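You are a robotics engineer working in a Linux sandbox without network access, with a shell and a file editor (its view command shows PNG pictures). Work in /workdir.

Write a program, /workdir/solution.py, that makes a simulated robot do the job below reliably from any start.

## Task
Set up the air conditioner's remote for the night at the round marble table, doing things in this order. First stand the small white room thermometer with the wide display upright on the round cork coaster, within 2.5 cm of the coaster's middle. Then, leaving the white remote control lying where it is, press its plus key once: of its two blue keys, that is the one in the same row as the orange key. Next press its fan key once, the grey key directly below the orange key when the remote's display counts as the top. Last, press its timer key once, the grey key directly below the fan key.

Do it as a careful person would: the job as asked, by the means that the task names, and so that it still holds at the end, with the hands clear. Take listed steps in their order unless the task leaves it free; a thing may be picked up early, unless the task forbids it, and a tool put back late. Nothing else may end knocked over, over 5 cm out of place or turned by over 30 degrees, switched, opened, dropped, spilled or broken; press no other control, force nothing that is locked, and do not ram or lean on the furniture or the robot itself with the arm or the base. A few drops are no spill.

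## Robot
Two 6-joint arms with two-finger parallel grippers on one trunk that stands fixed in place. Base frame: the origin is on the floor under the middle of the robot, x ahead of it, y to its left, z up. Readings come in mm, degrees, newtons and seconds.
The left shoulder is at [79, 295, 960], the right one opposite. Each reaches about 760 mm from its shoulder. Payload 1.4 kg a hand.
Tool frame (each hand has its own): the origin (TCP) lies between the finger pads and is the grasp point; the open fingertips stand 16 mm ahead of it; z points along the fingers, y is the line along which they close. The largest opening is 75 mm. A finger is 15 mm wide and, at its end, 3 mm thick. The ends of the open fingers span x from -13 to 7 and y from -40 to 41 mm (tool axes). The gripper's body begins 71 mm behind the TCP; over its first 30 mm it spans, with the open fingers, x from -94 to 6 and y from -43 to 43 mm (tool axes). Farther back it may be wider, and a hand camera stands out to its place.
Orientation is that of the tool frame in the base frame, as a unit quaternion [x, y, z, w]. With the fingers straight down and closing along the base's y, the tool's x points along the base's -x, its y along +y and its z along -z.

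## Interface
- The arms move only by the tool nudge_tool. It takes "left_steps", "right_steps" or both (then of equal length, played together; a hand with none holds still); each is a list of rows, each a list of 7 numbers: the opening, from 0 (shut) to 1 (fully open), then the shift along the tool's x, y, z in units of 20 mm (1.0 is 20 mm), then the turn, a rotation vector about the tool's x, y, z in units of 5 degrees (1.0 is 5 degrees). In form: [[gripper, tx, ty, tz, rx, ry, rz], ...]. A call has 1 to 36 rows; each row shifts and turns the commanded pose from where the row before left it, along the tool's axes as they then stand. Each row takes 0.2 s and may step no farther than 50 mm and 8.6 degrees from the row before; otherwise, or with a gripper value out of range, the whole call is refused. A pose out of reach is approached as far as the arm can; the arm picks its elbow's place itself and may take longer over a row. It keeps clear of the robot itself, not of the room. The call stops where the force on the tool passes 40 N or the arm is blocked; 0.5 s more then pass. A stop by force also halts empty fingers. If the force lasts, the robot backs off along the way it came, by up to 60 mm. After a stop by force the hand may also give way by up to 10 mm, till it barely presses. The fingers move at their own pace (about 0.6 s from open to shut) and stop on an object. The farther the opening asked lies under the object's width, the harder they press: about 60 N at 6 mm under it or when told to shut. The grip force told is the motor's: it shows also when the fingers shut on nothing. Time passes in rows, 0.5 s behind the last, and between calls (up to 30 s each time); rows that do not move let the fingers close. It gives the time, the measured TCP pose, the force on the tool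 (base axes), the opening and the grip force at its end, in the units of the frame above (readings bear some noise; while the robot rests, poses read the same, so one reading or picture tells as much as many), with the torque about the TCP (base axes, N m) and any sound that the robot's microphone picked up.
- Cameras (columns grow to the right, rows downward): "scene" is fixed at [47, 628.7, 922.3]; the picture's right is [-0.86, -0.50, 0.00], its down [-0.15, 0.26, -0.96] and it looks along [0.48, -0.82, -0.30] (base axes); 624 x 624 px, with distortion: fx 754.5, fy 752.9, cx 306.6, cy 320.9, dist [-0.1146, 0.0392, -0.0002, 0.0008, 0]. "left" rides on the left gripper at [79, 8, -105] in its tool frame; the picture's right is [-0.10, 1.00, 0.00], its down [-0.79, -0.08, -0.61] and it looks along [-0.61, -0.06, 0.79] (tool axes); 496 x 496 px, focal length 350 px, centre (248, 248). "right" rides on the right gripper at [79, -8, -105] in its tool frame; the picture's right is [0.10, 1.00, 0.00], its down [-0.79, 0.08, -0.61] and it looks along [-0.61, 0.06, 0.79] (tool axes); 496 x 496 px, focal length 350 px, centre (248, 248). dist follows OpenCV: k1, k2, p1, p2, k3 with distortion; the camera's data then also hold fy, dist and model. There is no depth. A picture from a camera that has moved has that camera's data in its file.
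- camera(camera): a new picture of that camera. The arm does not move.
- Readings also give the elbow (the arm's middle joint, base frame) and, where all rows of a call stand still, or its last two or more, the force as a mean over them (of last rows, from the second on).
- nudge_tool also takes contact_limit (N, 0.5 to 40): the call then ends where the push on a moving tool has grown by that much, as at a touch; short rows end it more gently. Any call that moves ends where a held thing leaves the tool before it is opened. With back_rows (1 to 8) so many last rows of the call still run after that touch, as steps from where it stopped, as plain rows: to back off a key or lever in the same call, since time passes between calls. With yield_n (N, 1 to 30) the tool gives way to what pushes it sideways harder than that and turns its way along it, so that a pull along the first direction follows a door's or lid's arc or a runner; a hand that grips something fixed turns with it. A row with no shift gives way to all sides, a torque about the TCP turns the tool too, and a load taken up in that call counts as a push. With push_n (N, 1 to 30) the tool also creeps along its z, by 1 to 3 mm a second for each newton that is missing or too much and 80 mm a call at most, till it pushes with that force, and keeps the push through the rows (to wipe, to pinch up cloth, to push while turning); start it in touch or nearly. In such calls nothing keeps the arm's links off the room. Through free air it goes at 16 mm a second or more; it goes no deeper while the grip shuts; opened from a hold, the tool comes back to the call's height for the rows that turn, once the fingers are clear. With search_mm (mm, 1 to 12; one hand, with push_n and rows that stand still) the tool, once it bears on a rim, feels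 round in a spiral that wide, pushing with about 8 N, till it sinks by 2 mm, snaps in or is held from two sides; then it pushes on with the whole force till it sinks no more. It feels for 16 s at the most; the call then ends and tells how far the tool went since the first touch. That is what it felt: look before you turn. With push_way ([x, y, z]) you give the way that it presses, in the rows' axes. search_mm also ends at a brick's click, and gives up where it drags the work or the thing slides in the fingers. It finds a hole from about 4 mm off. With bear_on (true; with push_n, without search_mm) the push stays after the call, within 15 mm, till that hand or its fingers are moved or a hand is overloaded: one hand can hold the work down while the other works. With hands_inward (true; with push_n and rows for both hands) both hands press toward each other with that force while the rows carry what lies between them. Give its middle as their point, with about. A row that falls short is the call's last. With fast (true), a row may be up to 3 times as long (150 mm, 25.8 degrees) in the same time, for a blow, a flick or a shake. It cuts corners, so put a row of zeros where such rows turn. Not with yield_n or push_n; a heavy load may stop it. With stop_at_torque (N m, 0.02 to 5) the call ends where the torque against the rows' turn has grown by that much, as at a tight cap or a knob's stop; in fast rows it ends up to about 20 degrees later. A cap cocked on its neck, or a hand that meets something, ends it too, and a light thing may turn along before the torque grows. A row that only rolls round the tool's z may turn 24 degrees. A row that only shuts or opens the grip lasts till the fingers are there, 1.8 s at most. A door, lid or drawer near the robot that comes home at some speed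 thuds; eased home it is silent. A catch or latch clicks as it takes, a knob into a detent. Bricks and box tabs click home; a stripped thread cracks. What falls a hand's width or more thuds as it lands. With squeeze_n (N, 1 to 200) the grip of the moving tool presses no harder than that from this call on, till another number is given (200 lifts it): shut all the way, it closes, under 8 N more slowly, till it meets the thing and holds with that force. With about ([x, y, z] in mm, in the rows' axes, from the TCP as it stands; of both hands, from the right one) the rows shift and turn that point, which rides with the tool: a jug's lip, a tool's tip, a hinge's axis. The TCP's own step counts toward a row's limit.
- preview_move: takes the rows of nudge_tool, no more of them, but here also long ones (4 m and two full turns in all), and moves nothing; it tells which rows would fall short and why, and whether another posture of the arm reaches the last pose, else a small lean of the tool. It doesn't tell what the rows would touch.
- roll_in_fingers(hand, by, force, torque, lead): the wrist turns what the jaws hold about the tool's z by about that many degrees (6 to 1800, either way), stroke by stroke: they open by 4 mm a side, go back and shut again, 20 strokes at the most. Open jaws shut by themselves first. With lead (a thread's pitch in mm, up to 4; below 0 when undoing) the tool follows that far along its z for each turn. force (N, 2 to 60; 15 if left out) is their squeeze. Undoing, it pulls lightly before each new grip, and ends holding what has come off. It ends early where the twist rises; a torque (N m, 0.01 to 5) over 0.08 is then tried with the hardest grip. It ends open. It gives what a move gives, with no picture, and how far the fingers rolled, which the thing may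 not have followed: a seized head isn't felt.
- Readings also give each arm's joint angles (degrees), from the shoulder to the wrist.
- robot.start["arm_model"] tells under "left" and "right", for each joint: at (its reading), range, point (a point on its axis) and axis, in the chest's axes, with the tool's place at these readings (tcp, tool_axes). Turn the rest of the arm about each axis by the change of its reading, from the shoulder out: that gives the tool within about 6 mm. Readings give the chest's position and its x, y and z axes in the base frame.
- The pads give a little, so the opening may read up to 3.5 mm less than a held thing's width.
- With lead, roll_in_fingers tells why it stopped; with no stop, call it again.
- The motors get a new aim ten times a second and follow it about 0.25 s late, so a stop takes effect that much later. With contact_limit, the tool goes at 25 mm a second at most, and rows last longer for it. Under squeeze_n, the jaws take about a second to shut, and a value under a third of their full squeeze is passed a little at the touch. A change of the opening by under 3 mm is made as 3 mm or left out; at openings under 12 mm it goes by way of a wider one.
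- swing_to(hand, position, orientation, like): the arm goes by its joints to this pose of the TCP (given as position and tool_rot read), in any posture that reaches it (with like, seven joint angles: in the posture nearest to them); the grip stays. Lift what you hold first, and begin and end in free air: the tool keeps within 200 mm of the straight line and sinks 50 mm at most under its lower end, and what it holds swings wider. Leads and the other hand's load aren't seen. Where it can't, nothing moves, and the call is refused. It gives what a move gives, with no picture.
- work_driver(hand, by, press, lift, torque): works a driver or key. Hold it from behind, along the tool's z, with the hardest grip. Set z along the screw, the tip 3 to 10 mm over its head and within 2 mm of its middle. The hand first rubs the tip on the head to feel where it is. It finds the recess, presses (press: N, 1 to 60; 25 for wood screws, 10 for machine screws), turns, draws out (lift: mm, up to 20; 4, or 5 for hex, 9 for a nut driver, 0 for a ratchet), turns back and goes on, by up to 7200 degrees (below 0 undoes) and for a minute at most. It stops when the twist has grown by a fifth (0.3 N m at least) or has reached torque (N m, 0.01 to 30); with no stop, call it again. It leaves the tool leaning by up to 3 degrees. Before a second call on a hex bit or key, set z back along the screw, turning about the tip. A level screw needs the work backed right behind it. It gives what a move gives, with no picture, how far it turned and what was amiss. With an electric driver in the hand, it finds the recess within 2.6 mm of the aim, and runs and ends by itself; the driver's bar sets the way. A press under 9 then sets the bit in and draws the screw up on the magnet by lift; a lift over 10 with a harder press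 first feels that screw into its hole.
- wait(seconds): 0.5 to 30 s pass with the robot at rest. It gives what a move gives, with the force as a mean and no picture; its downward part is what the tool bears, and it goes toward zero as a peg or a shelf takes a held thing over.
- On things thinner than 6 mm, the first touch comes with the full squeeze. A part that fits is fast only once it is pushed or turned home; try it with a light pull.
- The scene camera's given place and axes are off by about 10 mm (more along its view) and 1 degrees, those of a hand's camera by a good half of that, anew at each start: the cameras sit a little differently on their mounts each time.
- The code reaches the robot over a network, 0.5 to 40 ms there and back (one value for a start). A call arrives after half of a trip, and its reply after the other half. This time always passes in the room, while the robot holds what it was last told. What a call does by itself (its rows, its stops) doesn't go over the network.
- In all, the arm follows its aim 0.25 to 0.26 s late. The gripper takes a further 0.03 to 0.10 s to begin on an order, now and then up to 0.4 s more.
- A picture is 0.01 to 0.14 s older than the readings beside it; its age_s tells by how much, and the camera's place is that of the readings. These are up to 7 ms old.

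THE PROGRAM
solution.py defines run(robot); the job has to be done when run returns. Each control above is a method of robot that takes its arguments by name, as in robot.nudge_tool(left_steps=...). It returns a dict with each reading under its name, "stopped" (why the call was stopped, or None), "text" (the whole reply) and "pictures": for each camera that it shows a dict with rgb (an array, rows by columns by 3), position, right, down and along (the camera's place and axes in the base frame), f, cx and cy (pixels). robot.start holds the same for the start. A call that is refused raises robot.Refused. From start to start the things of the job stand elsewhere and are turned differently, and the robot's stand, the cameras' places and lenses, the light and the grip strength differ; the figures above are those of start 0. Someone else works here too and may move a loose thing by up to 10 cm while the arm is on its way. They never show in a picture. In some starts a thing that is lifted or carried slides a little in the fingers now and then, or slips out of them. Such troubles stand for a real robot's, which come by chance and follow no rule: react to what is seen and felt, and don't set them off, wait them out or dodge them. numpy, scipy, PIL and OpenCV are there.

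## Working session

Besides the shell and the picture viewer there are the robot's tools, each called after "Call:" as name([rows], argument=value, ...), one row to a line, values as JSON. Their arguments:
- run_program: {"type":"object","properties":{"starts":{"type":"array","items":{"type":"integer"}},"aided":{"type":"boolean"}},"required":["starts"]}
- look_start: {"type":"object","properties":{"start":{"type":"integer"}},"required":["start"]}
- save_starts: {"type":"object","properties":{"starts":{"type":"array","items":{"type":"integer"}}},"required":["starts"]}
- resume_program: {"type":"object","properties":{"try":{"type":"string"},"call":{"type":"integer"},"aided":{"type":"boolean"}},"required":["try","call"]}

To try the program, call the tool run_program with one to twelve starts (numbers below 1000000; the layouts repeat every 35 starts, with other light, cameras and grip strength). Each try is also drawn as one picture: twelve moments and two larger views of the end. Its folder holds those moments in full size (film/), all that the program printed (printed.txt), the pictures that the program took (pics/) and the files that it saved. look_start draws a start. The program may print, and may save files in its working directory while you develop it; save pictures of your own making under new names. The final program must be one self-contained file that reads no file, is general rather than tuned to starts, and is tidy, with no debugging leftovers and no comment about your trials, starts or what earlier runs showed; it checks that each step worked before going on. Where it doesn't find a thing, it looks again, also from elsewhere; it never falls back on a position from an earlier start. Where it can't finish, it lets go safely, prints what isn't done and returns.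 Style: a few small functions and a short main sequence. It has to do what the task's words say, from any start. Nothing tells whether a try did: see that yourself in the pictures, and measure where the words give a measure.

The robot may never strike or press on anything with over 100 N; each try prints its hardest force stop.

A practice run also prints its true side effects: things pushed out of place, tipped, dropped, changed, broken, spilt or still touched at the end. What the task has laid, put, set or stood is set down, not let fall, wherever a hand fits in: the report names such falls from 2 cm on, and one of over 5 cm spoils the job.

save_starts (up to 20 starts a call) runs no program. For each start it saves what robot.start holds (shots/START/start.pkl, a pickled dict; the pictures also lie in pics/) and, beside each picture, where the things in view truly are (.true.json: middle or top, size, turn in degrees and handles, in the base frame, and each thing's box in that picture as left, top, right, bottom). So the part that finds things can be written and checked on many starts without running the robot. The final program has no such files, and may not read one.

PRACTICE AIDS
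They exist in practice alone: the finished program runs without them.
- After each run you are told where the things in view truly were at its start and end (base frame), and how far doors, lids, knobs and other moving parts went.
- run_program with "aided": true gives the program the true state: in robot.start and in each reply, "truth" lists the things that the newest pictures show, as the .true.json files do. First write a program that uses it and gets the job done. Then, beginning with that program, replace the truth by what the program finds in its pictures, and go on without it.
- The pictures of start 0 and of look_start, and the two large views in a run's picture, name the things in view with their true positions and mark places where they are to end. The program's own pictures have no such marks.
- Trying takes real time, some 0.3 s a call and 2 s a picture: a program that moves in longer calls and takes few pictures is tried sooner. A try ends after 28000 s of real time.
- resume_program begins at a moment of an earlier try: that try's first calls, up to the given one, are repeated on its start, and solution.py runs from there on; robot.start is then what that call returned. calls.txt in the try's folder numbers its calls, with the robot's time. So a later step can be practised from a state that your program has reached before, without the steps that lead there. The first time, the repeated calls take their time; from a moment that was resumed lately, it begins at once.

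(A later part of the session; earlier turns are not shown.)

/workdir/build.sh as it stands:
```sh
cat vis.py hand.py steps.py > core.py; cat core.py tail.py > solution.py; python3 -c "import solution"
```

```bash
cd /workdir && sh build.sh && cp core.py solution.py && cp core.py final_v2.py && python3 -c "import solution" && (python3 -m pyflakes solution.py 2>/dev/null; awk 'length>120' solution.py | wc -l; wc -l solution.py; grep -n -E "open\(|truth|pickle|print" solution.py; diff final_v1.py solution.py | grep '^>' )
```

```text
0
731 solution.py
652:            print(f"Starting over: {trouble}.")
705:            print(f"Starting over: {trouble}.")
708:            print(f"Not done as asked: the {key} key clicked {hand.clicks - clicks} times.")
728:        print(f"Not done: {', '.join(to_do)}, because {trouble}.")
> class OutOfReach(Trouble):
>     """The arm went only as far as it could."""
> 
> 
>         self.error, self.table, self.load, self.known = ORIGIN, None, None, {}
>                 raise OutOfReach(f"the {self.side} arm can't get there")
> def spot(hand, view, model):
>     """Find a thing anywhere on the table; a poorer match will do at the place where it was last known to be."""
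>     pose, last = locate(view, model, hand.table, MARBLE_RADIUS, 0.6), hand.known.get(model.name)
>     if last and not pose:
>         place = np.r_[last.at[:2], TABLE_Z]
>         return locate(view, model, place, 30, 0.4, Pose(place, last.axes))
>     return pose
> 
> 
>                 found[model.name] = spot(hand, view, model) or found[model.name]
>     hand.known.update(found)
>     pose = locate(view, model, expected.at, leeway, 0.3 if model is THERMOMETER else 0.35, expected)
>     """The tool's pose at some distance from taking the thermometer by its faces, coming along its edge.
> 
>     A hand that leans out for reach gains some more by taking the thermometer short of its middle.
>     """
>     point = placed(thermometer, GRIP_POINT) - np.interp(lean, (45, 50), (0, 24)) * flat(direction)
>     return Pose(point - distance * aim(direction, lean + 8)[:, 2], aim(direction, lean))
>     grip = within(pose, hand.pose)
>     if grip.at[2] > 80 or grip.axes[2, 2] > -0.5:
>         raise Trouble("the thermometer has slid or swung too far in the fingers")
>     end = np.r_[coaster.at[:2], TABLE_Z + 25] - 50 * flat(last)
>     top = hand.reading.at[2]
>         with suppress(OutOfReach):
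>             hand.move(hand.pose.at - 3 * UP)
>     if hand.load:
>         with suppress(Trouble):
>         hand.known["thermometer"], hand.load = joined(hand.pose, hand.load), None
>             if stands_on(hand.look(), hand.known["thermometer"], coaster):
>                 hand.play(down)
>                 hand.play(up)
```

Call:
run_program(starts=[245,246,247,248,249,250,251,252,253,254,255,256])

```text
start 245: the program ran to its end; ended at 108 s after 94 calls; force stops 0; side effects: none; picture: runs/042_start245/film.png
truly, at the start (base frame, mm): room thermometer middle [434.0, 161.0, 592.0], turned -90.0 degrees; coaster top [630.0, 81.0, 556.0], turned -135.0 degrees; white remote plus key middle [518.0, -79.0, 573.0], slid to -0.0 (shut 0.0, open 1.0); white remote fan key middle [496.0, -45.0, 573.0], slid to -0.0 (shut 0.0, open 1.0); white remote timer key middle [477.0, -46.0, 573.0], slid to -0.0 (shut 0.0, open 1.0); white remote light key middle [479.0, -82.0, 573.0], slid to -0.0 (shut 0.0, open 1.0); white remote turbo key middle [478.0, -64.0, 573.0], slid to -0.0 (shut 0.0, open 1.0); white remote minus key middle [498.0, -80.0, 573.0], slid to -0.0 (shut 0.0, open 1.0); white remote swing key middle [497.0, -63.0, 573.0], slid to -0.0 (shut 0.0, open 1.0); white remote mode key middle [517.0, -61.0, 573.0], slid to -0.0 (shut 0.0, open 1.0); white remote control middle [497.0, -63.0, 561.0], turned -86.0 degrees; white remote power key middle [516.0, -44.0, 573.0], slid to -0.0 (shut 0.0, open 1.0); coaster middle [630.0, 81.0, 553.0], turned -135.0 degrees; round marble table middle [544.0, -32.0, 275.0], turned -90.0 degrees; remote stand middle [724.0, -112.0, 600.0], turned -90.0 degrees
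truly, at the end (base frame, mm): room thermometer middle [629.0, 81.0, 598.0], turned -18.0 degrees; coaster top [630.0, 81.0, 556.0], turned -135.0 degrees; white remote plus key middle [518.0, -79.0, 573.0], slid to -0.0 (shut 0.0, open 1.0); white remote fan key middle [496.0, -45.0, 573.0], slid to -0.0 (shut 0.0, open 1.0); white remote timer key middle [477.0, -46.0, 573.0], slid to -0.0 (shut 0.0, open 1.0); white remote light key middle [479.0, -82.0, 573.0], slid to -0.0 (shut 0.0, open 1.0); white remote minus key middle [498.0, -80.0, 573.0], slid to -0.0 (shut 0.0, open 1.0); white remote turbo key middle [478.0, -64.0, 573.0], slid to -0.0 (shut 0.0, open 1.0); white remote swing key middle [497.0, -63.0, 573.0], slid to -0.0 (shut 0.0, open 1.0); white remote mode key middle [517.0, -61.0, 573.0], slid to -0.0 (shut 0.0, open 1.0); white remote control middle [497.0, -63.0, 561.0], turned -86.0 degrees; white remote power key middle [516.0, -44.0, 573.0], slid to -0.0 (shut 0.0, open 1.0); coaster middle [630.0, 81.0, 553.0], turned -135.0 degrees
truly, parts that move: white remote plus key slides from 0 (shut) to 1 (open) mm: -0 at the start, -0 to 1.2 on the way, -0 at the end; white remote fan key slides from 0 (shut) to 1 (open) mm: -0 at the start, -0 to 1.2 on the way, -0 at the end; white remote timer key slides from 0 (shut) to 1 (open) mm: -0 at the start, -0 to 1.2 on the way, -0 at the end; white remote light key slides from 0 (shut) to 1 (open) mm: -0 at the start, -0 to -0 on the way, -0 at the end; white remote turbo key slides from 0 (shut) to 1 (open) mm: -0 at the start, -0 to -0 on the way, -0 at the end; white remote minus key slides from 0 (shut) to 1 (open) mm: -0 at the start, -0 to -0 on the way, -0 at the end; white remote swing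 key slides from 0 (shut) to 1 (open) mm: -0 at the start, -0 to -0 on the way, -0 at the end; white remote mode key slides from 0 (shut) to 1 (open) mm: -0 at the start, -0 to -0 on the way, -0 at the end

start 246: the program ran to its end; ended at 97 s after 83 calls; force stops 0; side effects: none; picture: runs/042_start246/film.png
truly, at the start (base frame, mm): room thermometer middle [406.0, -2.0, 592.0], turned -90.0 degrees; coaster top [601.0, 38.0, 556.0], turned -131.0 degrees; white remote plus key middle [418.0, -129.0, 573.0], slid to -0.0 (shut 0.0, open 1.0); white remote fan key middle [396.0, -95.0, 573.0], slid to -0.0 (shut 0.0, open 1.0); white remote timer key middle [377.0, -96.0, 573.0], slid to -0.0 (shut 0.0, open 1.0); white remote light key middle [379.0, -131.0, 573.0], slid to -0.0 (shut 0.0, open 1.0); white remote minus key middle [398.0, -130.0, 573.0], slid to -0.0 (shut 0.0, open 1.0); white remote turbo key middle [378.0, -114.0, 573.0], slid to -0.0 (shut 0.0, open 1.0); white remote swing key middle [397.0, -113.0, 573.0], slid to -0.0 (shut 0.0, open 1.0); white remote mode key middle [417.0, -111.0, 573.0], slid to -0.0 (shut 0.0, open 1.0); white remote power key middle [416.0, -94.0, 573.0], slid to -0.0 (shut 0.0, open 1.0); coaster middle [601.0, 38.0, 553.0], turned -131.0 degrees; white remote control middle [397.0, -113.0, 561.0], turned -86.0 degrees; round marble table middle [444.0, -82.0, 275.0], turned -90.0 degrees; remote stand middle [624.0, -162.0, 600.0], turned -90.0 degrees
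truly, at the end (base frame, mm): room thermometer middle [603.0, 39.0, 598.0], turned -25.0 degrees; coaster top [601.0, 38.0, 556.0], turned -131.0 degrees; white remote plus key middle [418.0, -129.0, 573.0], slid to -0.0 (shut 0.0, open 1.0); white remote fan key middle [396.0, -95.0, 573.0], slid to -0.0 (shut 0.0, open 1.0); white remote timer key middle [377.0, -96.0, 573.0], slid to -0.0 (shut 0.0, open 1.0); white remote light key middle [379.0, -132.0, 573.0], slid to -0.0 (shut 0.0, open 1.0); white remote minus key middle [398.0, -130.0, 573.0], slid to -0.0 (shut 0.0, open 1.0); white remote turbo key middle [378.0, -114.0, 573.0], slid to -0.0 (shut 0.0, open 1.0); white remote swing key middle [397.0, -113.0, 573.0], slid to -0.0 (shut 0.0, open 1.0); white remote mode key middle [417.0, -111.0, 573.0], slid to -0.0 (shut 0.0, open 1.0); white remote control middle [397.0, -113.0, 561.0], turned -86.0 degrees; white remote power key middle [416.0, -94.0, 573.0], slid to -0.0 (shut 0.0, open 1.0); remote stand middle [624.0, -162.0, 600.0], turned -90.0 degrees; round marble table middle [444.0, -82.0, 275.0], turned -90.0 degrees; coaster middle [601.0, 38.0, 553.0], turned -131.0 degrees
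truly, parts that move: white remote plus key slides from 0 (shut) to 1 (open) mm: -0 at the start, -0 to 1.2 on the way, -0 at the end; white remote fan key slides from 0 (shut) to 1 (open) mm: -0 at the start, -0 to 1.2 on the way, -0 at the end; white remote timer key slides from 0 (shut) to 1 (open) mm: -0 at the start, -0 to 1.2 on the way, -0 at the end; white remote light key slides from 0 (shut) to 1 (open) mm: -0 at the start, -0 to -0 on the way, -0 at the end; white remote minus key slides from 0 (shut) to 1 (open) mm: -0 at the start, -0 to -0 on the way, -0 at the end; white remote turbo key slides from 0 (shut) to 1 (open) mm: -0 at the start, -0 to -0 on the way, -0 at the end; white remote swing key slides from 0 (shut) to 1 (open) mm: -0 at the start, -0 to -0 on the way, -0 at the end; white remote mode key slides from 0 (shut) to 1 (open) mm: -0 at the start, -0 to -0 on the way, -0 at the end

start 247: the program ran to its end; ended at 102 s after 87 calls; force stops 0; side effects: none; picture: runs/042_start247/film.png
truly, at the start (base frame, mm): room thermometer middle [472.0, 125.0, 592.0], turned -90.0 degrees; coaster top [584.0, 81.0, 556.0], turned 165.0 degrees; white remote plus key middle [468.0, -79.0, 573.0], slid to -0.0 (shut 0.0, open 1.0); white remote fan key middle [446.0, -45.0, 573.0], slid to -0.0 (shut 0.0, open 1.0); white remote timer key middle [427.0, -46.0, 573.0], slid to -0.0 (shut 0.0, open 1.0); white remote light key middle [429.0, -82.0, 573.0], slid to -0.0 (shut 0.0, open 1.0); white remote minus key middle [448.0, -80.0, 573.0], slid to -0.0 (shut 0.0, open 1.0); white remote turbo key middle [428.0, -64.0, 573.0], slid to -0.0 (shut 0.0, open 1.0); white remote swing key middle [447.0, -63.0,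 573.0], slid to -0.0 (shut 0.0, open 1.0); white remote mode key middle [467.0, -61.0, 573.0], slid to -0.0 (shut 0.0, open 1.0); white remote battery lid middle [398.0, -66.0, 552.0], slid to 0.0 (shut 0.0, open 54.0); white remote control middle [447.0, -63.0, 561.0], turned -86.0 degrees; white remote power key middle [466.0, -44.0, 573.0], slid to -0.0 (shut 0.0, open 1.0); coaster middle [584.0, 81.0, 553.0], turned 165.0 degrees; round marble table middle [494.0, -32.0, 275.0], turned -90.0 degrees; remote stand middle [674.0, -112.0, 600.0], turned -90.0 degrees
truly, at the end (base frame, mm): room thermometer middle [586.0, 79.0, 598.0], turned -23.0 degrees; coaster top [584.0, 81.0, 556.0], turned 165.0 degrees; white remote plus key middle [468.0, -79.0, 573.0], slid to -0.0 (shut 0.0, open 1.0); white remote fan key middle [446.0, -45.0, 573.0], slid to -0.0 (shut 0.0, open 1.0); white remote timer key middle [427.0, -46.0, 573.0], slid to -0.0 (shut 0.0, open 1.0); white remote light key middle [429.0, -82.0, 573.0], slid to -0.0 (shut 0.0, open 1.0); white remote minus key middle [448.0, -80.0, 573.0], slid to -0.0 (shut 0.0, open 1.0); white remote turbo key middle [428.0, -64.0, 573.0], slid to -0.0 (shut 0.0, open 1.0); white remote swing key middle [447.0, -63.0, 573.0], slid to -0.0 (shut 0.0, open 1.0); white remote mode key middle [467.0, -61.0, 573.0], slid to -0.0 (shut 0.0, open 1.0); white remote control middle [447.0, -63.0, 561.0], turned -86.0 degrees; white remote power key middle [466.0, -44.0, 573.0], slid to -0.0 (shut 0.0, open 1.0); coaster middle [584.0, 81.0, 553.0], turned 165.0 degrees; remote stand middle [674.0, -112.0, 600.0], turned -90.0 degrees
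truly, parts that move: white remote plus key slides from 0 (shut) to 1 (open) mm: -0 at the start, -0 to 1.2 on the way, -0 at the end; white remote fan key slides from 0 (shut) to 1 (open) mm: -0 at the start, -0 to 1.2 on the way, -0 at the end; white remote timer key slides from 0 (shut) to 1 (open) mm: -0 at the start, -0 to 1.2 on the way, -0 at the end; white remote light key slides from 0 (shut) to 1 (open) mm: -0 at the start, -0 to -0 on the way, -0 at the end; white remote minus key slides from 0 (shut) to 1 (open) mm: -0 at the start, -0 to -0 on the way, -0 at the end; white remote turbo key slides from 0 (shut) to 1 (open) mm: -0 at the start, -0 to -0 on the way, -0 at the end; white remote swing key slides from 0 (shut) to 1 (open) mm: -0 at the start, -0 to -0 on the way, -0 at the end; white remote mode key slides from 0 (shut) to 1 (open) mm: -0 at the start, -0 to -0 on the way, -0 at the end

start 248: the program ran to its end; ended at 109 s after 90 calls; force stops 0; side effects: none; picture: runs/042_start248/film.png
truly, at the start (base frame, mm): room thermometer middle [344.0, 61.0, 592.0], turned -90.0 degrees; coaster top [671.0, 94.0, 556.0], turned 96.0 degrees; white remote plus key middle [468.0, -79.0, 573.0], slid to -0.0 (shut 0.0, open 1.0); white remote fan key middle [446.0, -45.0, 573.0], slid to -0.0 (shut 0.0, open 1.0); white remote timer key middle [427.0, -46.0, 573.0], slid to -0.0 (shut 0.0, open 1.0); white remote light key middle [429.0, -82.0, 573.0], slid to -0.0 (shut 0.0, open 1.0); white remote turbo key middle [428.0, -64.0, 573.0], slid to -0.0 (shut 0.0, open 1.0); white remote minus key middle [448.0, -80.0, 573.0], slid to -0.0 (shut 0.0, open 1.0); white remote swing key middle [447.0, -63.0, 573.0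], slid to -0.0 (shut 0.0, open 1.0); white remote mode key middle [467.0, -61.0, 573.0], slid to -0.0 (shut 0.0, open 1.0); white remote power key middle [466.0, -44.0, 573.0], slid to -0.0 (shut 0.0, open 1.0); white remote battery lid middle [398.0, -66.0, 552.0], slid to 0.0 (shut 0.0, open 54.0); white remote control middle [447.0, -63.0, 561.0], turned -86.0 degrees; round marble table middle [494.0, -32.0, 275.0], turned -90.0 degrees; remote stand middle [674.0, -112.0, 600.0], turned -90.0 degrees; coaster middle [671.0, 94.0, 553.0], turned 96.0 degrees
truly, at the end (base frame, mm): room thermometer middle [677.0, 93.0, 598.0], turned -19.0 degrees; coaster top [671.0, 94.0, 556.0], turned 96.0 degrees; white remote plus key middle [468.0, -79.0, 573.0], slid to -0.0 (shut 0.0, open 1.0); white remote fan key middle [446.0, -45.0, 573.0], slid to -0.0 (shut 0.0, open 1.0); white remote timer key middle [427.0, -46.0, 573.0], slid to -0.0 (shut 0.0, open 1.0); white remote light key middle [429.0, -82.0, 573.0], slid to -0.0 (shut 0.0, open 1.0); white remote minus key middle [448.0, -80.0, 573.0], slid to -0.0 (shut 0.0, open 1.0); white remote turbo key middle [428.0, -64.0, 573.0], slid to -0.0 (shut 0.0, open 1.0); white remote swing key middle [447.0, -63.0, 573.0], slid to -0.0 (shut 0.0, open 1.0); white remote mode key middle [467.0, -61.0, 573.0], slid to -0.0 (shut 0.0, open 1.0); white remote control middle [448.0, -63.0, 561.0], turned -86.0 degrees; white remote power key middle [466.0, -44.0, 573.0], slid to -0.0 (shut 0.0, open 1.0); remote stand middle [674.0, -112.0, 600.0], turned -90.0 degrees; coaster middle [671.0, 94.0, 553.0], turned 96.0 degrees
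truly, parts that move: white remote plus key slides from 0 (shut) to 1 (open) mm: -0 at the start, -0 to 1.2 on the way, -0 at the end; white remote fan key slides from 0 (shut) to 1 (open) mm: -0 at the start, -0 to 1.2 on the way, -0 at the end; white remote timer key slides from 0 (shut) to 1 (open) mm: -0 at the start, -0 to 1.2 on the way, -0 at the end; white remote light key slides from 0 (shut) to 1 (open) mm: -0 at the start, -0 to -0 on the way, -0 at the end; white remote turbo key slides from 0 (shut) to 1 (open) mm: -0 at the start, -0 to -0 on the way, -0 at the end; white remote minus key slides from 0 (shut) to 1 (open) mm: -0 at the start, -0 to -0 on the way, -0 at the end; white remote swing key slides from 0 (shut) to 1 (open) mm: -0 at the start, -0 to -0 on the way, -0 at the end; white remote mode key slides from 0 (shut) to 1 (open) mm: -0 at the start, -0 to -0 on the way, -0 at the end
Starting over: the thermometer is no longer where it was.

start 249: the program ran to its end; ended at 94 s after 81 calls; force stops 0; side effects: none; picture: runs/042_start249/film.png
truly, at the start (base frame, mm): room thermometer middle [377.0, 19.0, 592.0], turned -90.0 degrees; coaster top [656.0, 113.0, 556.0], turned -5.0 degrees; white remote plus key middle [518.0, -79.0, 573.0], slid to -0.0 (shut 0.0, open 1.0); white remote fan key middle [496.0, -45.0, 573.0], slid to -0.0 (shut 0.0, open 1.0); white remote timer key middle [477.0, -46.0, 573.0], slid to -0.0 (shut 0.0, open 1.0); white remote light key middle [479.0, -82.0, 573.0], slid to -0.0 (shut 0.0, open 1.0); white remote turbo key middle [478.0, -64.0, 573.0], slid to -0.0 (shut 0.0, open 1.0); white remote power key middle [516.0, -44.0, 573.0], slid to -0.0 (shut 0.0,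 open 1.0); white remote minus key middle [498.0, -80.0, 573.0], slid to -0.0 (shut 0.0, open 1.0); white remote swing key middle [497.0, -63.0, 573.0], slid to -0.0 (shut 0.0, open 1.0); white remote mode key middle [517.0, -61.0, 573.0], slid to -0.0 (shut 0.0, open 1.0); white remote control middle [497.0, -63.0, 561.0], turned -86.0 degrees; coaster middle [656.0, 113.0, 553.0], turned -5.0 degrees; round marble table middle [544.0, -32.0, 275.0], turned -90.0 degrees; remote stand middle [724.0, -112.0, 600.0], turned -90.0 degrees
truly, at the end (base frame, mm): room thermometer middle [659.0, 116.0, 598.0], turned -13.0 degrees; coaster top [656.0, 113.0, 556.0], turned -5.0 degrees; white remote plus key middle [518.0, -79.0, 573.0], slid to -0.0 (shut 0.0, open 1.0); white remote fan key middle [496.0, -45.0, 573.0], slid to -0.0 (shut 0.0, open 1.0); white remote timer key middle [477.0, -46.0, 573.0], slid to -0.0 (shut 0.0, open 1.0); white remote light key middle [479.0, -82.0, 573.0], slid to -0.0 (shut 0.0, open 1.0); white remote minus key middle [498.0, -80.0, 573.0], slid to -0.0 (shut 0.0, open 1.0); white remote turbo key middle [478.0, -64.0, 573.0], slid to -0.0 (shut 0.0, open 1.0); white remote swing key middle [497.0, -63.0, 573.0], slid to -0.0 (shut 0.0, open 1.0); white remote mode key middle [517.0, -61.0, 573.0], slid to -0.0 (shut 0.0, open 1.0); white remote control middle [497.0, -63.0, 561.0], turned -86.0 degrees; white remote power key middle [516.0, -44.0, 573.0], slid to -0.0 (shut 0.0, open 1.0); coaster middle [656.0, 113.0, 553.0], turned -5.0 degrees
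truly, parts that move: white remote plus key slides from 0 (shut) to 1 (open) mm: -0 at the start, -0 to 1.2 on the way, -0 at the end; white remote fan key slides from 0 (shut) to 1 (open) mm: -0 at the start, -0 to 1.2 on the way, -0 at the end; white remote timer key slides from 0 (shut) to 1 (open) mm: -0 at the start, -0 to 1.2 on the way, -0 at the end; white remote light key slides from 0 (shut) to 1 (open) mm: -0 at the start, -0 to -0 on the way, -0 at the end; white remote turbo key slides from 0 (shut) to 1 (open) mm: -0 at the start, -0 to -0 on the way, -0 at the end; white remote power key slides from 0 (shut) to 1 (open) mm: -0 at the start, -0 to -0 on the way, -0 at the end; white remote minus key slides from 0 (shut) to 1 (open) mm: -0 at the start, -0 to -0 on the way, -0 at the end; white remote swing key slides from 0 (shut) to 1 (open) mm: -0 at the start, -0 to -0 on the way, -0 at the end

start 250: the program ran to its end; ended at 92 s after 80 calls; force stops 0; side effects: none; picture: runs/042_start250/film.png
truly, at the start (base frame, mm): room thermometer middle [402.0, 155.0, 592.0], turned -90.0 degrees; coaster top [642.0, 124.0, 556.0], turned -159.0 degrees; white remote plus key middle [468.0, -79.0, 573.0], slid to -0.0 (shut 0.0, open 1.0); white remote fan key middle [446.0, -45.0, 573.0], slid to -0.0 (shut 0.0, open 1.0); white remote timer key middle [427.0, -46.0, 573.0], slid to -0.0 (shut 0.0, open 1.0); white remote light key middle [429.0, -82.0, 573.0], slid to -0.0 (shut 0.0, open 1.0); white remote turbo key middle [428.0, -64.0, 573.0], slid to -0.0 (shut 0.0, open 1.0); white remote minus key middle [448.0, -80.0, 573.0], slid to -0.0 (shut 0.0, open 1.0); white remote swing key middle [447.0, -63.0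, 573.0], slid to -0.0 (shut 0.0, open 1.0); coaster middle [642.0, 124.0, 553.0], turned -159.0 degrees; white remote mode key middle [467.0, -61.0, 573.0], slid to -0.0 (shut 0.0, open 1.0); white remote power key middle [466.0, -44.0, 573.0], slid to -0.0 (shut 0.0, open 1.0); white remote control middle [447.0, -63.0, 561.0], turned -86.0 degrees; round marble table middle [494.0, -32.0, 275.0], turned -90.0 degrees; remote stand middle [674.0, -112.0, 600.0], turned -90.0 degrees
truly, at the end (base frame, mm): room thermometer middle [643.0, 125.0, 598.0], turned -15.0 degrees; coaster top [642.0, 124.0, 556.0], turned -159.0 degrees; white remote plus key middle [468.0, -79.0, 573.0], slid to -0.0 (shut 0.0, open 1.0); white remote fan key middle [446.0, -45.0, 573.0], slid to -0.0 (shut 0.0, open 1.0); white remote timer key middle [427.0, -46.0, 573.0], slid to -0.0 (shut 0.0, open 1.0); white remote light key middle [429.0, -82.0, 573.0], slid to -0.0 (shut 0.0, open 1.0); white remote minus key middle [448.0, -80.0, 573.0], slid to -0.0 (shut 0.0, open 1.0); white remote turbo key middle [428.0, -64.0, 573.0], slid to -0.0 (shut 0.0, open 1.0); white remote swing key middle [447.0, -63.0, 573.0], slid to -0.0 (shut 0.0, open 1.0); white remote mode key middle [467.0, -61.0, 573.0], slid to -0.0 (shut 0.0, open 1.0); white remote control middle [447.0, -63.0, 561.0], turned -86.0 degrees; white remote power key middle [466.0, -44.0, 573.0], slid to -0.0 (shut 0.0, open 1.0); coaster middle [642.0, 124.0, 553.0], turned -159.0 degrees; remote stand middle [674.0, -112.0, 600.0], turned -90.0 degrees
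truly, parts that move: white remote plus key slides from 0 (shut) to 1 (open) mm: -0 at the start, -0 to 1.2 on the way, -0 at the end; white remote fan key slides from 0 (shut) to 1 (open) mm: -0 at the start, -0 to 1.2 on the way, -0 at the end; white remote timer key slides from 0 (shut) to 1 (open) mm: -0 at the start, -0 to 1.2 on the way, -0 at the end; white remote light key slides from 0 (shut) to 1 (open) mm: -0 at the start, -0 to -0 on the way, -0 at the end; white remote turbo key slides from 0 (shut) to 1 (open) mm: -0 at the start, -0 to -0 on the way, -0 at the end; white remote minus key slides from 0 (shut) to 1 (open) mm: -0 at the start, -0 to -0 on the way, -0 at the end; white remote swing key slides from 0 (shut) to 1 (open) mm: -0 at the start, -0 to -0 on the way, -0 at the end; white remote mode key slides from 0 (shut) to 1 (open) mm: -0 at the start, -0 to -0 on the way, -0 at the end

start 251: the program ran to its end; ended at 96 s after 83 calls; force stops 0; side effects: none; picture: runs/042_start251/film.png
truly, at the start (base frame, mm): room thermometer middle [366.0, 103.0, 592.0], turned -90.0 degrees; coaster top [478.0, 38.0, 556.0], turned 82.0 degrees; white remote plus key middle [418.0, -129.0, 573.0], slid to -0.0 (shut 0.0, open 1.0); white remote fan key middle [396.0, -95.0, 573.0], slid to -0.0 (shut 0.0, open 1.0); white remote timer key middle [377.0, -96.0, 573.0], slid to -0.0 (shut 0.0, open 1.0); white remote minus key middle [398.0, -130.0, 573.0], slid to -0.0 (shut 0.0, open 1.0); white remote light key middle [379.0, -131.0, 573.0], slid to -0.0 (shut 0.0, open 1.0); white remote mode key middle [417.0, -111.0, 573.0], slid to -0.0 (shut 0.0, open 1.0); white remote swing key middle [397.0, -113.0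, 573.0], slid to -0.0 (shut 0.0, open 1.0); white remote turbo key middle [378.0, -114.0, 573.0], slid to -0.0 (shut 0.0, open 1.0); white remote power key middle [416.0, -94.0, 573.0], slid to -0.0 (shut 0.0, open 1.0); white remote control middle [397.0, -113.0, 561.0], turned -86.0 degrees; remote stand middle [624.0, -162.0, 600.0], turned -90.0 degrees; coaster middle [478.0, 38.0, 553.0], turned 82.0 degrees; round marble table middle [444.0, -82.0, 275.0], turned -90.0 degrees
truly, at the end (base frame, mm): room thermometer middle [484.0, 36.0, 598.0], turned -32.0 degrees; coaster top [478.0, 38.0, 556.0], turned 82.0 degrees; white remote plus key middle [418.0, -129.0, 573.0], slid to -0.0 (shut 0.0, open 1.0); white remote fan key middle [396.0, -95.0, 573.0], slid to -0.0 (shut 0.0, open 1.0); white remote timer key middle [377.0, -96.0, 573.0], slid to -0.0 (shut 0.0, open 1.0); white remote light key middle [379.0, -132.0, 573.0], slid to -0.0 (shut 0.0, open 1.0); white remote minus key middle [398.0, -130.0, 573.0], slid to -0.0 (shut 0.0, open 1.0); white remote turbo key middle [378.0, -114.0, 573.0], slid to -0.0 (shut 0.0, open 1.0); white remote swing key middle [397.0, -113.0, 573.0], slid to -0.0 (shut 0.0, open 1.0); white remote mode key middle [417.0, -111.0, 573.0], slid to -0.0 (shut 0.0, open 1.0); white remote control middle [397.0, -113.0, 561.0], turned -86.0 degrees; white remote power key middle [416.0, -94.0, 573.0], slid to -0.0 (shut 0.0, open 1.0); remote stand middle [624.0, -162.0, 600.0], turned -90.0 degrees; coaster middle [478.0, 38.0, 553.0], turned 82.0 degrees; round marble table middle [444.0, -82.0, 275.0], turned -90.0 degrees
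truly, parts that move: white remote plus key slides from 0 (shut) to 1 (open) mm: -0 at the start, -0 to 1.2 on the way, -0 at the end; white remote fan key slides from 0 (shut) to 1 (open) mm: -0 at the start, -0 to 1.2 on the way, -0 at the end; white remote timer key slides from 0 (shut) to 1 (open) mm: -0 at the start, -0 to 1.2 on the way, -0 at the end; white remote minus key slides from 0 (shut) to 1 (open) mm: -0 at the start, -0 to -0 on the way, -0 at the end; white remote light key slides from 0 (shut) to 1 (open) mm: -0 at the start, -0 to -0 on the way, -0 at the end; white remote mode key slides from 0 (shut) to 1 (open) mm: -0 at the start, -0 to -0 on the way, -0 at the end; white remote swing key slides from 0 (shut) to 1 (open) mm: -0 at the start, -0 to -0 on the way, -0 at the end; white remote turbo key slides from 0 (shut) to 1 (open) mm: -0 at the start, -0 to -0 on the way, -0 at the end

start 252: the program ran to its end; ended at 94 s after 83 calls; force stops 0; side effects: none; picture: runs/042_start252/film.png
truly, at the start (base frame, mm): room thermometer middle [357.0, 47.0, 592.0], turned -90.0 degrees; coaster top [543.0, 89.0, 556.0], turned 170.0 degrees; white remote plus key middle [468.0, -79.0, 573.0], slid to -0.0 (shut 0.0, open 1.0); white remote fan key middle [446.0, -45.0, 573.0], slid to -0.0 (shut 0.0, open 1.0); white remote timer key middle [427.0, -46.0, 573.0], slid to -0.0 (shut 0.0, open 1.0); white remote light key middle [429.0, -82.0, 573.0], slid to -0.0 (shut 0.0, open 1.0); white remote turbo key middle [428.0, -64.0, 573.0], slid to -0.0 (shut 0.0, open 1.0); white remote minus key middle [448.0, -80.0, 573.0], slid to -0.0 (shut 0.0, open 1.0); white remote swing key middle [447.0, -63.0, 573.0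], slid to -0.0 (shut 0.0, open 1.0); white remote mode key middle [467.0, -61.0, 573.0], slid to -0.0 (shut 0.0, open 1.0); white remote control middle [447.0, -63.0, 561.0], turned -86.0 degrees; white remote power key middle [466.0, -44.0, 573.0], slid to -0.0 (shut 0.0, open 1.0); coaster middle [543.0, 89.0, 553.0], turned 170.0 degrees; round marble table middle [494.0, -32.0, 275.0], turned -90.0 degrees; remote stand middle [674.0, -112.0, 600.0], turned -90.0 degrees
truly, at the end (base frame, mm): room thermometer middle [545.0, 92.0, 598.0], turned -20.0 degrees; coaster top [543.0, 89.0, 556.0], turned 170.0 degrees; white remote plus key middle [468.0, -79.0, 573.0], slid to -0.0 (shut 0.0, open 1.0); white remote fan key middle [446.0, -45.0, 573.0], slid to -0.0 (shut 0.0, open 1.0); white remote timer key middle [427.0, -46.0, 573.0], slid to -0.0 (shut 0.0, open 1.0); white remote light key middle [429.0, -82.0, 573.0], slid to -0.0 (shut 0.0, open 1.0); white remote minus key middle [448.0, -80.0, 573.0], slid to -0.0 (shut 0.0, open 1.0); white remote turbo key middle [428.0, -64.0, 573.0], slid to -0.0 (shut 0.0, open 1.0); white remote swing key middle [447.0, -63.0, 573.0], slid to -0.0 (shut 0.0, open 1.0); white remote mode key middle [467.0, -61.0, 573.0], slid to -0.0 (shut 0.0, open 1.0); white remote control middle [447.0, -63.0, 561.0], turned -86.0 degrees; white remote power key middle [466.0, -44.0, 573.0], slid to -0.0 (shut 0.0, open 1.0); coaster middle [543.0, 89.0, 553.0], turned 170.0 degrees; remote stand middle [674.0, -112.0, 600.0], turned -90.0 degrees
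truly, parts that move: white remote plus key slides from 0 (shut) to 1 (open) mm: -0 at the start, -0 to 1.2 on the way, -0 at the end; white remote fan key slides from 0 (shut) to 1 (open) mm: -0 at the start, -0 to 1.2 on the way, -0 at the end; white remote timer key slides from 0 (shut) to 1 (open) mm: -0 at the start, -0 to 1.2 on the way, -0 at the end; white remote light key slides from 0 (shut) to 1 (open) mm: -0 at the start, -0 to -0 on the way, -0 at the end; white remote turbo key slides from 0 (shut) to 1 (open) mm: -0 at the start, -0 to -0 on the way, -0 at the end; white remote minus key slides from 0 (shut) to 1 (open) mm: -0 at the start, -0 to -0 on the way, -0 at the end; white remote swing key slides from 0 (shut) to 1 (open) mm: -0 at the start, -0 to -0 on the way, -0 at the end; white remote mode key slides from 0 (shut) to 1 (open) mm: -0 at the start, -0 to -0 on the way, -0 at the end

start 253: the program ran to its end; ended at 111 s after 97 calls; force stops 0; side effects: none; picture: runs/042_start253/film.png
truly, at the start (base frame, mm): room thermometer middle [381.0, 80.0, 592.0], turned -90.0 degrees; coaster top [614.0, 67.0, 556.0], turned -106.0 degrees; white remote plus key middle [468.0, -79.0, 573.0], slid to -0.0 (shut 0.0, open 1.0); white remote fan key middle [446.0, -45.0, 573.0], slid to -0.0 (shut 0.0, open 1.0); white remote timer key middle [427.0, -46.0, 573.0], slid to -0.0 (shut 0.0, open 1.0); white remote light key middle [429.0, -82.0, 573.0], slid to -0.0 (shut 0.0, open 1.0); white remote minus key middle [448.0, -80.0, 573.0], slid to -0.0 (shut 0.0, open 1.0); white remote turbo key middle [428.0, -64.0, 573.0], slid to -0.0 (shut 0.0, open 1.0); white remote swing key middle [447.0, -63.0,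 573.0], slid to -0.0 (shut 0.0, open 1.0); white remote mode key middle [467.0, -61.0, 573.0], slid to -0.0 (shut 0.0, open 1.0); white remote control middle [447.0, -63.0, 561.0], turned -86.0 degrees; white remote power key middle [466.0, -44.0, 573.0], slid to -0.0 (shut 0.0, open 1.0); remote stand middle [674.0, -112.0, 600.0], turned -90.0 degrees; round marble table middle [494.0, -32.0, 275.0], turned -90.0 degrees; coaster middle [614.0, 67.0, 553.0], turned -106.0 degrees
truly, at the end (base frame, mm): room thermometer middle [619.0, 66.0, 598.0], turned -23.0 degrees; coaster top [614.0, 67.0, 556.0], turned -106.0 degrees; white remote plus key middle [468.0, -79.0, 573.0], slid to -0.0 (shut 0.0, open 1.0); white remote fan key middle [446.0, -45.0, 573.0], slid to -0.0 (shut 0.0, open 1.0); white remote timer key middle [427.0, -46.0, 573.0], slid to -0.0 (shut 0.0, open 1.0); white remote light key middle [429.0, -81.0, 573.0], slid to -0.0 (shut 0.0, open 1.0); white remote minus key middle [448.0, -80.0, 573.0], slid to -0.0 (shut 0.0, open 1.0); white remote turbo key middle [428.0, -64.0, 573.0], slid to -0.0 (shut 0.0, open 1.0); white remote swing key middle [447.0, -63.0, 573.0], slid to -0.0 (shut 0.0, open 1.0); white remote mode key middle [467.0, -61.0, 573.0], slid to -0.0 (shut 0.0, open 1.0); white remote control middle [448.0, -63.0, 561.0], turned -86.0 degrees; white remote power key middle [466.0, -44.0, 573.0], slid to -0.0 (shut 0.0, open 1.0); coaster middle [614.0, 67.0, 553.0], turned -106.0 degrees; remote stand middle [674.0, -112.0, 600.0], turned -90.0 degrees
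truly, parts that move: white remote plus key slides from 0 (shut) to 1 (open) mm: -0 at the start, -0 to 1.2 on the way, -0 at the end; white remote fan key slides from 0 (shut) to 1 (open) mm: -0 at the start, -0 to 1.2 on the way, -0 at the end; white remote timer key slides from 0 (shut) to 1 (open) mm: -0 at the start, -0 to 1.2 on the way, -0 at the end; white remote light key slides from 0 (shut) to 1 (open) mm: -0 at the start, -0 to -0 on the way, -0 at the end; white remote minus key slides from 0 (shut) to 1 (open) mm: -0 at the start, -0 to -0 on the way, -0 at the end; white remote turbo key slides from 0 (shut) to 1 (open) mm: -0 at the start, -0 to -0 on the way, -0 at the end; white remote swing key slides from 0 (shut) to 1 (open) mm: -0 at the start, -0 to -0 on the way, -0 at the end; white remote mode key slides from 0 (shut) to 1 (open) mm: -0 at the start, -0 to -0 on the way, -0 at the end
Starting over: the thermometer is no longer where it was.

start 254: the program ran to its end; ended at 92 s after 78 calls; force stops 0; side effects: none; picture: runs/042_start254/film.png
truly, at the start (base frame, mm): room thermometer middle [309.0, 111.0, 592.0], turned -90.0 degrees; coaster top [480.0, 139.0, 556.0], turned 42.0 degrees; white remote plus key middle [418.0, -29.0, 573.0], slid to -0.0 (shut 0.0, open 1.0); white remote fan key middle [396.0, 5.0, 573.0], slid to -0.0 (shut 0.0, open 1.0); white remote timer key middle [377.0, 4.0, 573.0], slid to -0.0 (shut 0.0, open 1.0); white remote light key middle [379.0, -31.0, 573.0], slid to -0.0 (shut 0.0, open 1.0); white remote minus key middle [398.0, -30.0, 573.0], slid to -0.0 (shut 0.0, open 1.0); white remote turbo key middle [378.0, -14.0, 573.0], slid to -0.0 (shut 0.0, open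 1.0); white remote swing key middle [397.0, -13.0, 573.0], slid to -0.0 (shut 0.0, open 1.0); white remote mode key middle [417.0, -11.0, 573.0], slid to -0.0 (shut 0.0, open 1.0); white remote power key middle [416.0, 6.0, 573.0], slid to -0.0 (shut 0.0, open 1.0); white remote control middle [397.0, -13.0, 561.0], turned -86.0 degrees; coaster middle [480.0, 139.0, 553.0], turned 42.0 degrees; round marble table middle [445.0, 18.0, 275.0], turned -90.0 degrees; remote stand middle [625.0, -62.0, 600.0], turned -90.0 degrees
truly, at the end (base frame, mm): room thermometer middle [482.0, 142.0, 598.0], turned -21.0 degrees; coaster top [480.0, 139.0, 556.0], turned 42.0 degrees; white remote plus key middle [418.0, -29.0, 573.0], slid to -0.0 (shut 0.0, open 1.0); coaster middle [480.0, 139.0, 553.0], turned 42.0 degrees; white remote minus key middle [398.0, -30.0, 573.0], slid to -0.0 (shut 0.0, open 1.0); white remote mode key middle [417.0, -11.0, 573.0], slid to -0.0 (shut 0.0, open 1.0); white remote control middle [397.0, -13.0, 561.0], turned -86.0 degrees; white remote power key middle [416.0, 6.0, 573.0], slid to -0.0 (shut 0.0, open 1.0); remote stand middle [625.0, -62.0, 600.0], turned -90.0 degrees
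truly, parts that move: white remote plus key slides from 0 (shut) to 1 (open) mm: -0 at the start, -0 to 1.2 on the way, -0 at the end; white remote fan key slides from 0 (shut) to 1 (open) mm: -0 at the start, -0 to 1.2 on the way, -0 at the end; white remote timer key slides from 0 (shut) to 1 (open) mm: -0 at the start, -0 to 1.2 on the way, -0 at the end; white remote light key slides from 0 (shut) to 1 (open) mm: -0 at the start, -0 to -0 on the way, -0 at the end; white remote minus key slides from 0 (shut) to 1 (open) mm: -0 at the start, -0 to -0 on the way, -0 at the end; white remote turbo key slides from 0 (shut) to 1 (open) mm: -0 at the start, -0 to -0 on the way, -0 at the end; white remote swing key slides from 0 (shut) to 1 (open) mm: -0 at the start, -0 to -0 on the way, -0 at the end; white remote mode key slides from 0 (shut) to 1 (open) mm: -0 at the start, -0 to -0 on the way, -0 at the end

start 255: the program ran to its end; ended at 99 s after 87 calls; force stops 0; side effects: none; picture: runs/042_start255/film.png
truly, at the start (base frame, mm): room thermometer middle [351.0, 105.0, 592.0], turned -90.0 degrees; coaster top [618.0, 140.0, 556.0], turned -177.0 degrees; white remote plus key middle [418.0, -29.0, 573.0], slid to -0.0 (shut 0.0, open 1.0); white remote fan key middle [396.0, 5.0, 573.0], slid to -0.0 (shut 0.0, open 1.0); white remote timer key middle [377.0, 4.0, 573.0], slid to -0.0 (shut 0.0, open 1.0); white remote power key middle [416.0, 6.0, 573.0], slid to -0.0 (shut 0.0, open 1.0); white remote light key middle [379.0, -31.0, 573.0], slid to -0.0 (shut 0.0, open 1.0); white remote minus key middle [398.0, -30.0, 573.0], slid to -0.0 (shut 0.0, open 1.0); white remote swing key middle [397.0, -13.0, 573.0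], slid to -0.0 (shut 0.0, open 1.0); white remote mode key middle [417.0, -11.0, 573.0], slid to -0.0 (shut 0.0, open 1.0); white remote turbo key middle [378.0, -14.0, 573.0], slid to -0.0 (shut 0.0, open 1.0); white remote control middle [397.0, -13.0, 561.0], turned -86.0 degrees; coaster middle [618.0, 140.0, 553.0], turned -177.0 degrees; round marble table middle [445.0, 18.0, 275.0], turned -90.0 degrees; remote stand middle [624.0, -62.0, 600.0], turned -90.0 degrees
truly, at the end (base frame, mm): room thermometer middle [623.0, 139.0, 598.0], turned -17.0 degrees; coaster top [618.0, 140.0, 556.0], turned -177.0 degrees; white remote plus key middle [418.0, -29.0, 573.0], slid to -0.0 (shut 0.0, open 1.0); white remote fan key middle [396.0, 5.0, 573.0], slid to -0.0 (shut 0.0, open 1.0); white remote timer key middle [377.0, 4.0, 573.0], slid to -0.0 (shut 0.0, open 1.0); white remote light key middle [379.0, -32.0, 573.0], slid to -0.0 (shut 0.0, open 1.0); white remote minus key middle [398.0, -30.0, 573.0], slid to -0.0 (shut 0.0, open 1.0); white remote turbo key middle [378.0, -14.0, 573.0], slid to -0.0 (shut 0.0, open 1.0); white remote swing key middle [397.0, -13.0, 573.0], slid to -0.0 (shut 0.0, open 1.0); white remote mode key middle [417.0, -11.0, 573.0], slid to -0.0 (shut 0.0, open 1.0); white remote power key middle [416.0, 6.0, 573.0], slid to -0.0 (shut 0.0, open 1.0); coaster middle [618.0, 140.0, 553.0], turned -177.0 degrees; white remote control middle [397.0, -13.0, 561.0], turned -86.0 degrees; remote stand middle [624.0, -62.0, 600.0], turned -90.0 degrees
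truly, parts that move: white remote plus key slides from 0 (shut) to 1 (open) mm: -0 at the start, -0 to 1.2 on the way, -0 at the end; white remote fan key slides from 0 (shut) to 1 (open) mm: -0 at the start, -0 to 1.2 on the way, -0 at the end; white remote timer key slides from 0 (shut) to 1 (open) mm: -0 at the start, -0 to 1.2 on the way, -0 at the end; white remote power key slides from 0 (shut) to 1 (open) mm: -0 at the start, -0 to -0 on the way, -0 at the end; white remote light key slides from 0 (shut) to 1 (open) mm: -0 at the start, -0 to -0 on the way, -0 at the end; white remote minus key slides from 0 (shut) to 1 (open) mm: -0 at the start, -0 to -0 on the way, -0 at the end; white remote swing key slides from 0 (shut) to 1 (open) mm: -0 at the start, -0 to -0 on the way, -0 at the end; white remote mode key slides from 0 (shut) to 1 (open) mm: -0 at the start, -0 to -0 on the way, -0 at the end

start 256: the program ran to its end; ended at 95 s after 82 calls; force stops 0; side effects: none; picture: runs/042_start256/film.png
truly, at the start (base frame, mm): room thermometer middle [464.0, 133.0, 592.0], turned -90.0 degrees; coaster top [587.0, 92.0, 556.0], turned 146.0 degrees; white remote plus key middle [518.0, -79.0, 573.0], slid to -0.0 (shut 0.0, open 1.0); white remote fan key middle [496.0, -45.0, 573.0], slid to -0.0 (shut 0.0, open 1.0); white remote timer key middle [477.0, -46.0, 573.0], slid to -0.0 (shut 0.0, open 1.0); white remote light key middle [479.0, -82.0, 573.0], slid to -0.0 (shut 0.0, open 1.0); white remote turbo key middle [478.0, -64.0, 573.0], slid to -0.0 (shut 0.0, open 1.0); white remote minus key middle [498.0, -80.0, 573.0], slid to -0.0 (shut 0.0, open 1.0); white remote swing key middle [497.0, -63.0, 573.0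], slid to -0.0 (shut 0.0, open 1.0); white remote mode key middle [517.0, -61.0, 573.0], slid to -0.0 (shut 0.0, open 1.0); white remote control middle [497.0, -63.0, 561.0], turned -86.0 degrees; white remote power key middle [516.0, -44.0, 573.0], slid to -0.0 (shut 0.0, open 1.0); coaster middle [587.0, 92.0, 553.0], turned 146.0 degrees; round marble table middle [544.0, -32.0, 275.0], turned -90.0 degrees; remote stand middle [724.0, -112.0, 600.0], turned -90.0 degrees
truly, at the end (base frame, mm): room thermometer middle [588.0, 90.0, 598.0], turned -22.0 degrees; coaster top [587.0, 92.0, 556.0], turned 146.0 degrees; white remote plus key middle [518.0, -79.0, 573.0], slid to -0.0 (shut 0.0, open 1.0); white remote fan key middle [496.0, -45.0, 573.0], slid to -0.0 (shut 0.0, open 1.0); white remote timer key middle [477.0, -46.0, 573.0], slid to -0.0 (shut 0.0, open 1.0); white remote light key middle [479.0, -81.0, 573.0], slid to -0.0 (shut 0.0, open 1.0); white remote minus key middle [498.0, -80.0, 573.0], slid to -0.0 (shut 0.0, open 1.0); white remote turbo key middle [478.0, -64.0, 573.0], slid to -0.0 (shut 0.0, open 1.0); white remote swing key middle [497.0, -63.0, 573.0], slid to -0.0 (shut 0.0, open 1.0); white remote mode key middle [517.0, -61.0, 573.0], slid to -0.0 (shut 0.0, open 1.0); white remote control middle [498.0, -63.0, 561.0], turned -86.0 degrees; white remote power key middle [516.0, -44.0, 573.0], slid to -0.0 (shut 0.0, open 1.0); coaster middle [587.0, 92.0, 553.0], turned 146.0 degrees
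truly, parts that move: white remote plus key slides from 0 (shut) to 1 (open) mm: -0 at the start, -0 to 1.2 on the way, -0 at the end; white remote fan key slides from 0 (shut) to 1 (open) mm: -0 at the start, -0 to 1.2 on the way, -0 at the end; white remote timer key slides from 0 (shut) to 1 (open) mm: -0 at the start, -0 to 1.2 on the way, -0 at the end; white remote light key slides from 0 (shut) to 1 (open) mm: -0 at the start, -0 to -0 on the way, -0 at the end; white remote turbo key slides from 0 (shut) to 1 (open) mm: -0 at the start, -0 to -0 on the way, -0 at the end; white remote minus key slides from 0 (shut) to 1 (open) mm: -0 at the start, -0 to -0 on the way, -0 at the end; white remote swing key slides from 0 (shut) to 1 (open) mm: -0 at the start, -0 to -0 on the way, -0 at the end; white remote mode key slides from 0 (shut) to 1 (open) mm: -0 at the start, -0 to -0 on the way, -0 at the end
```

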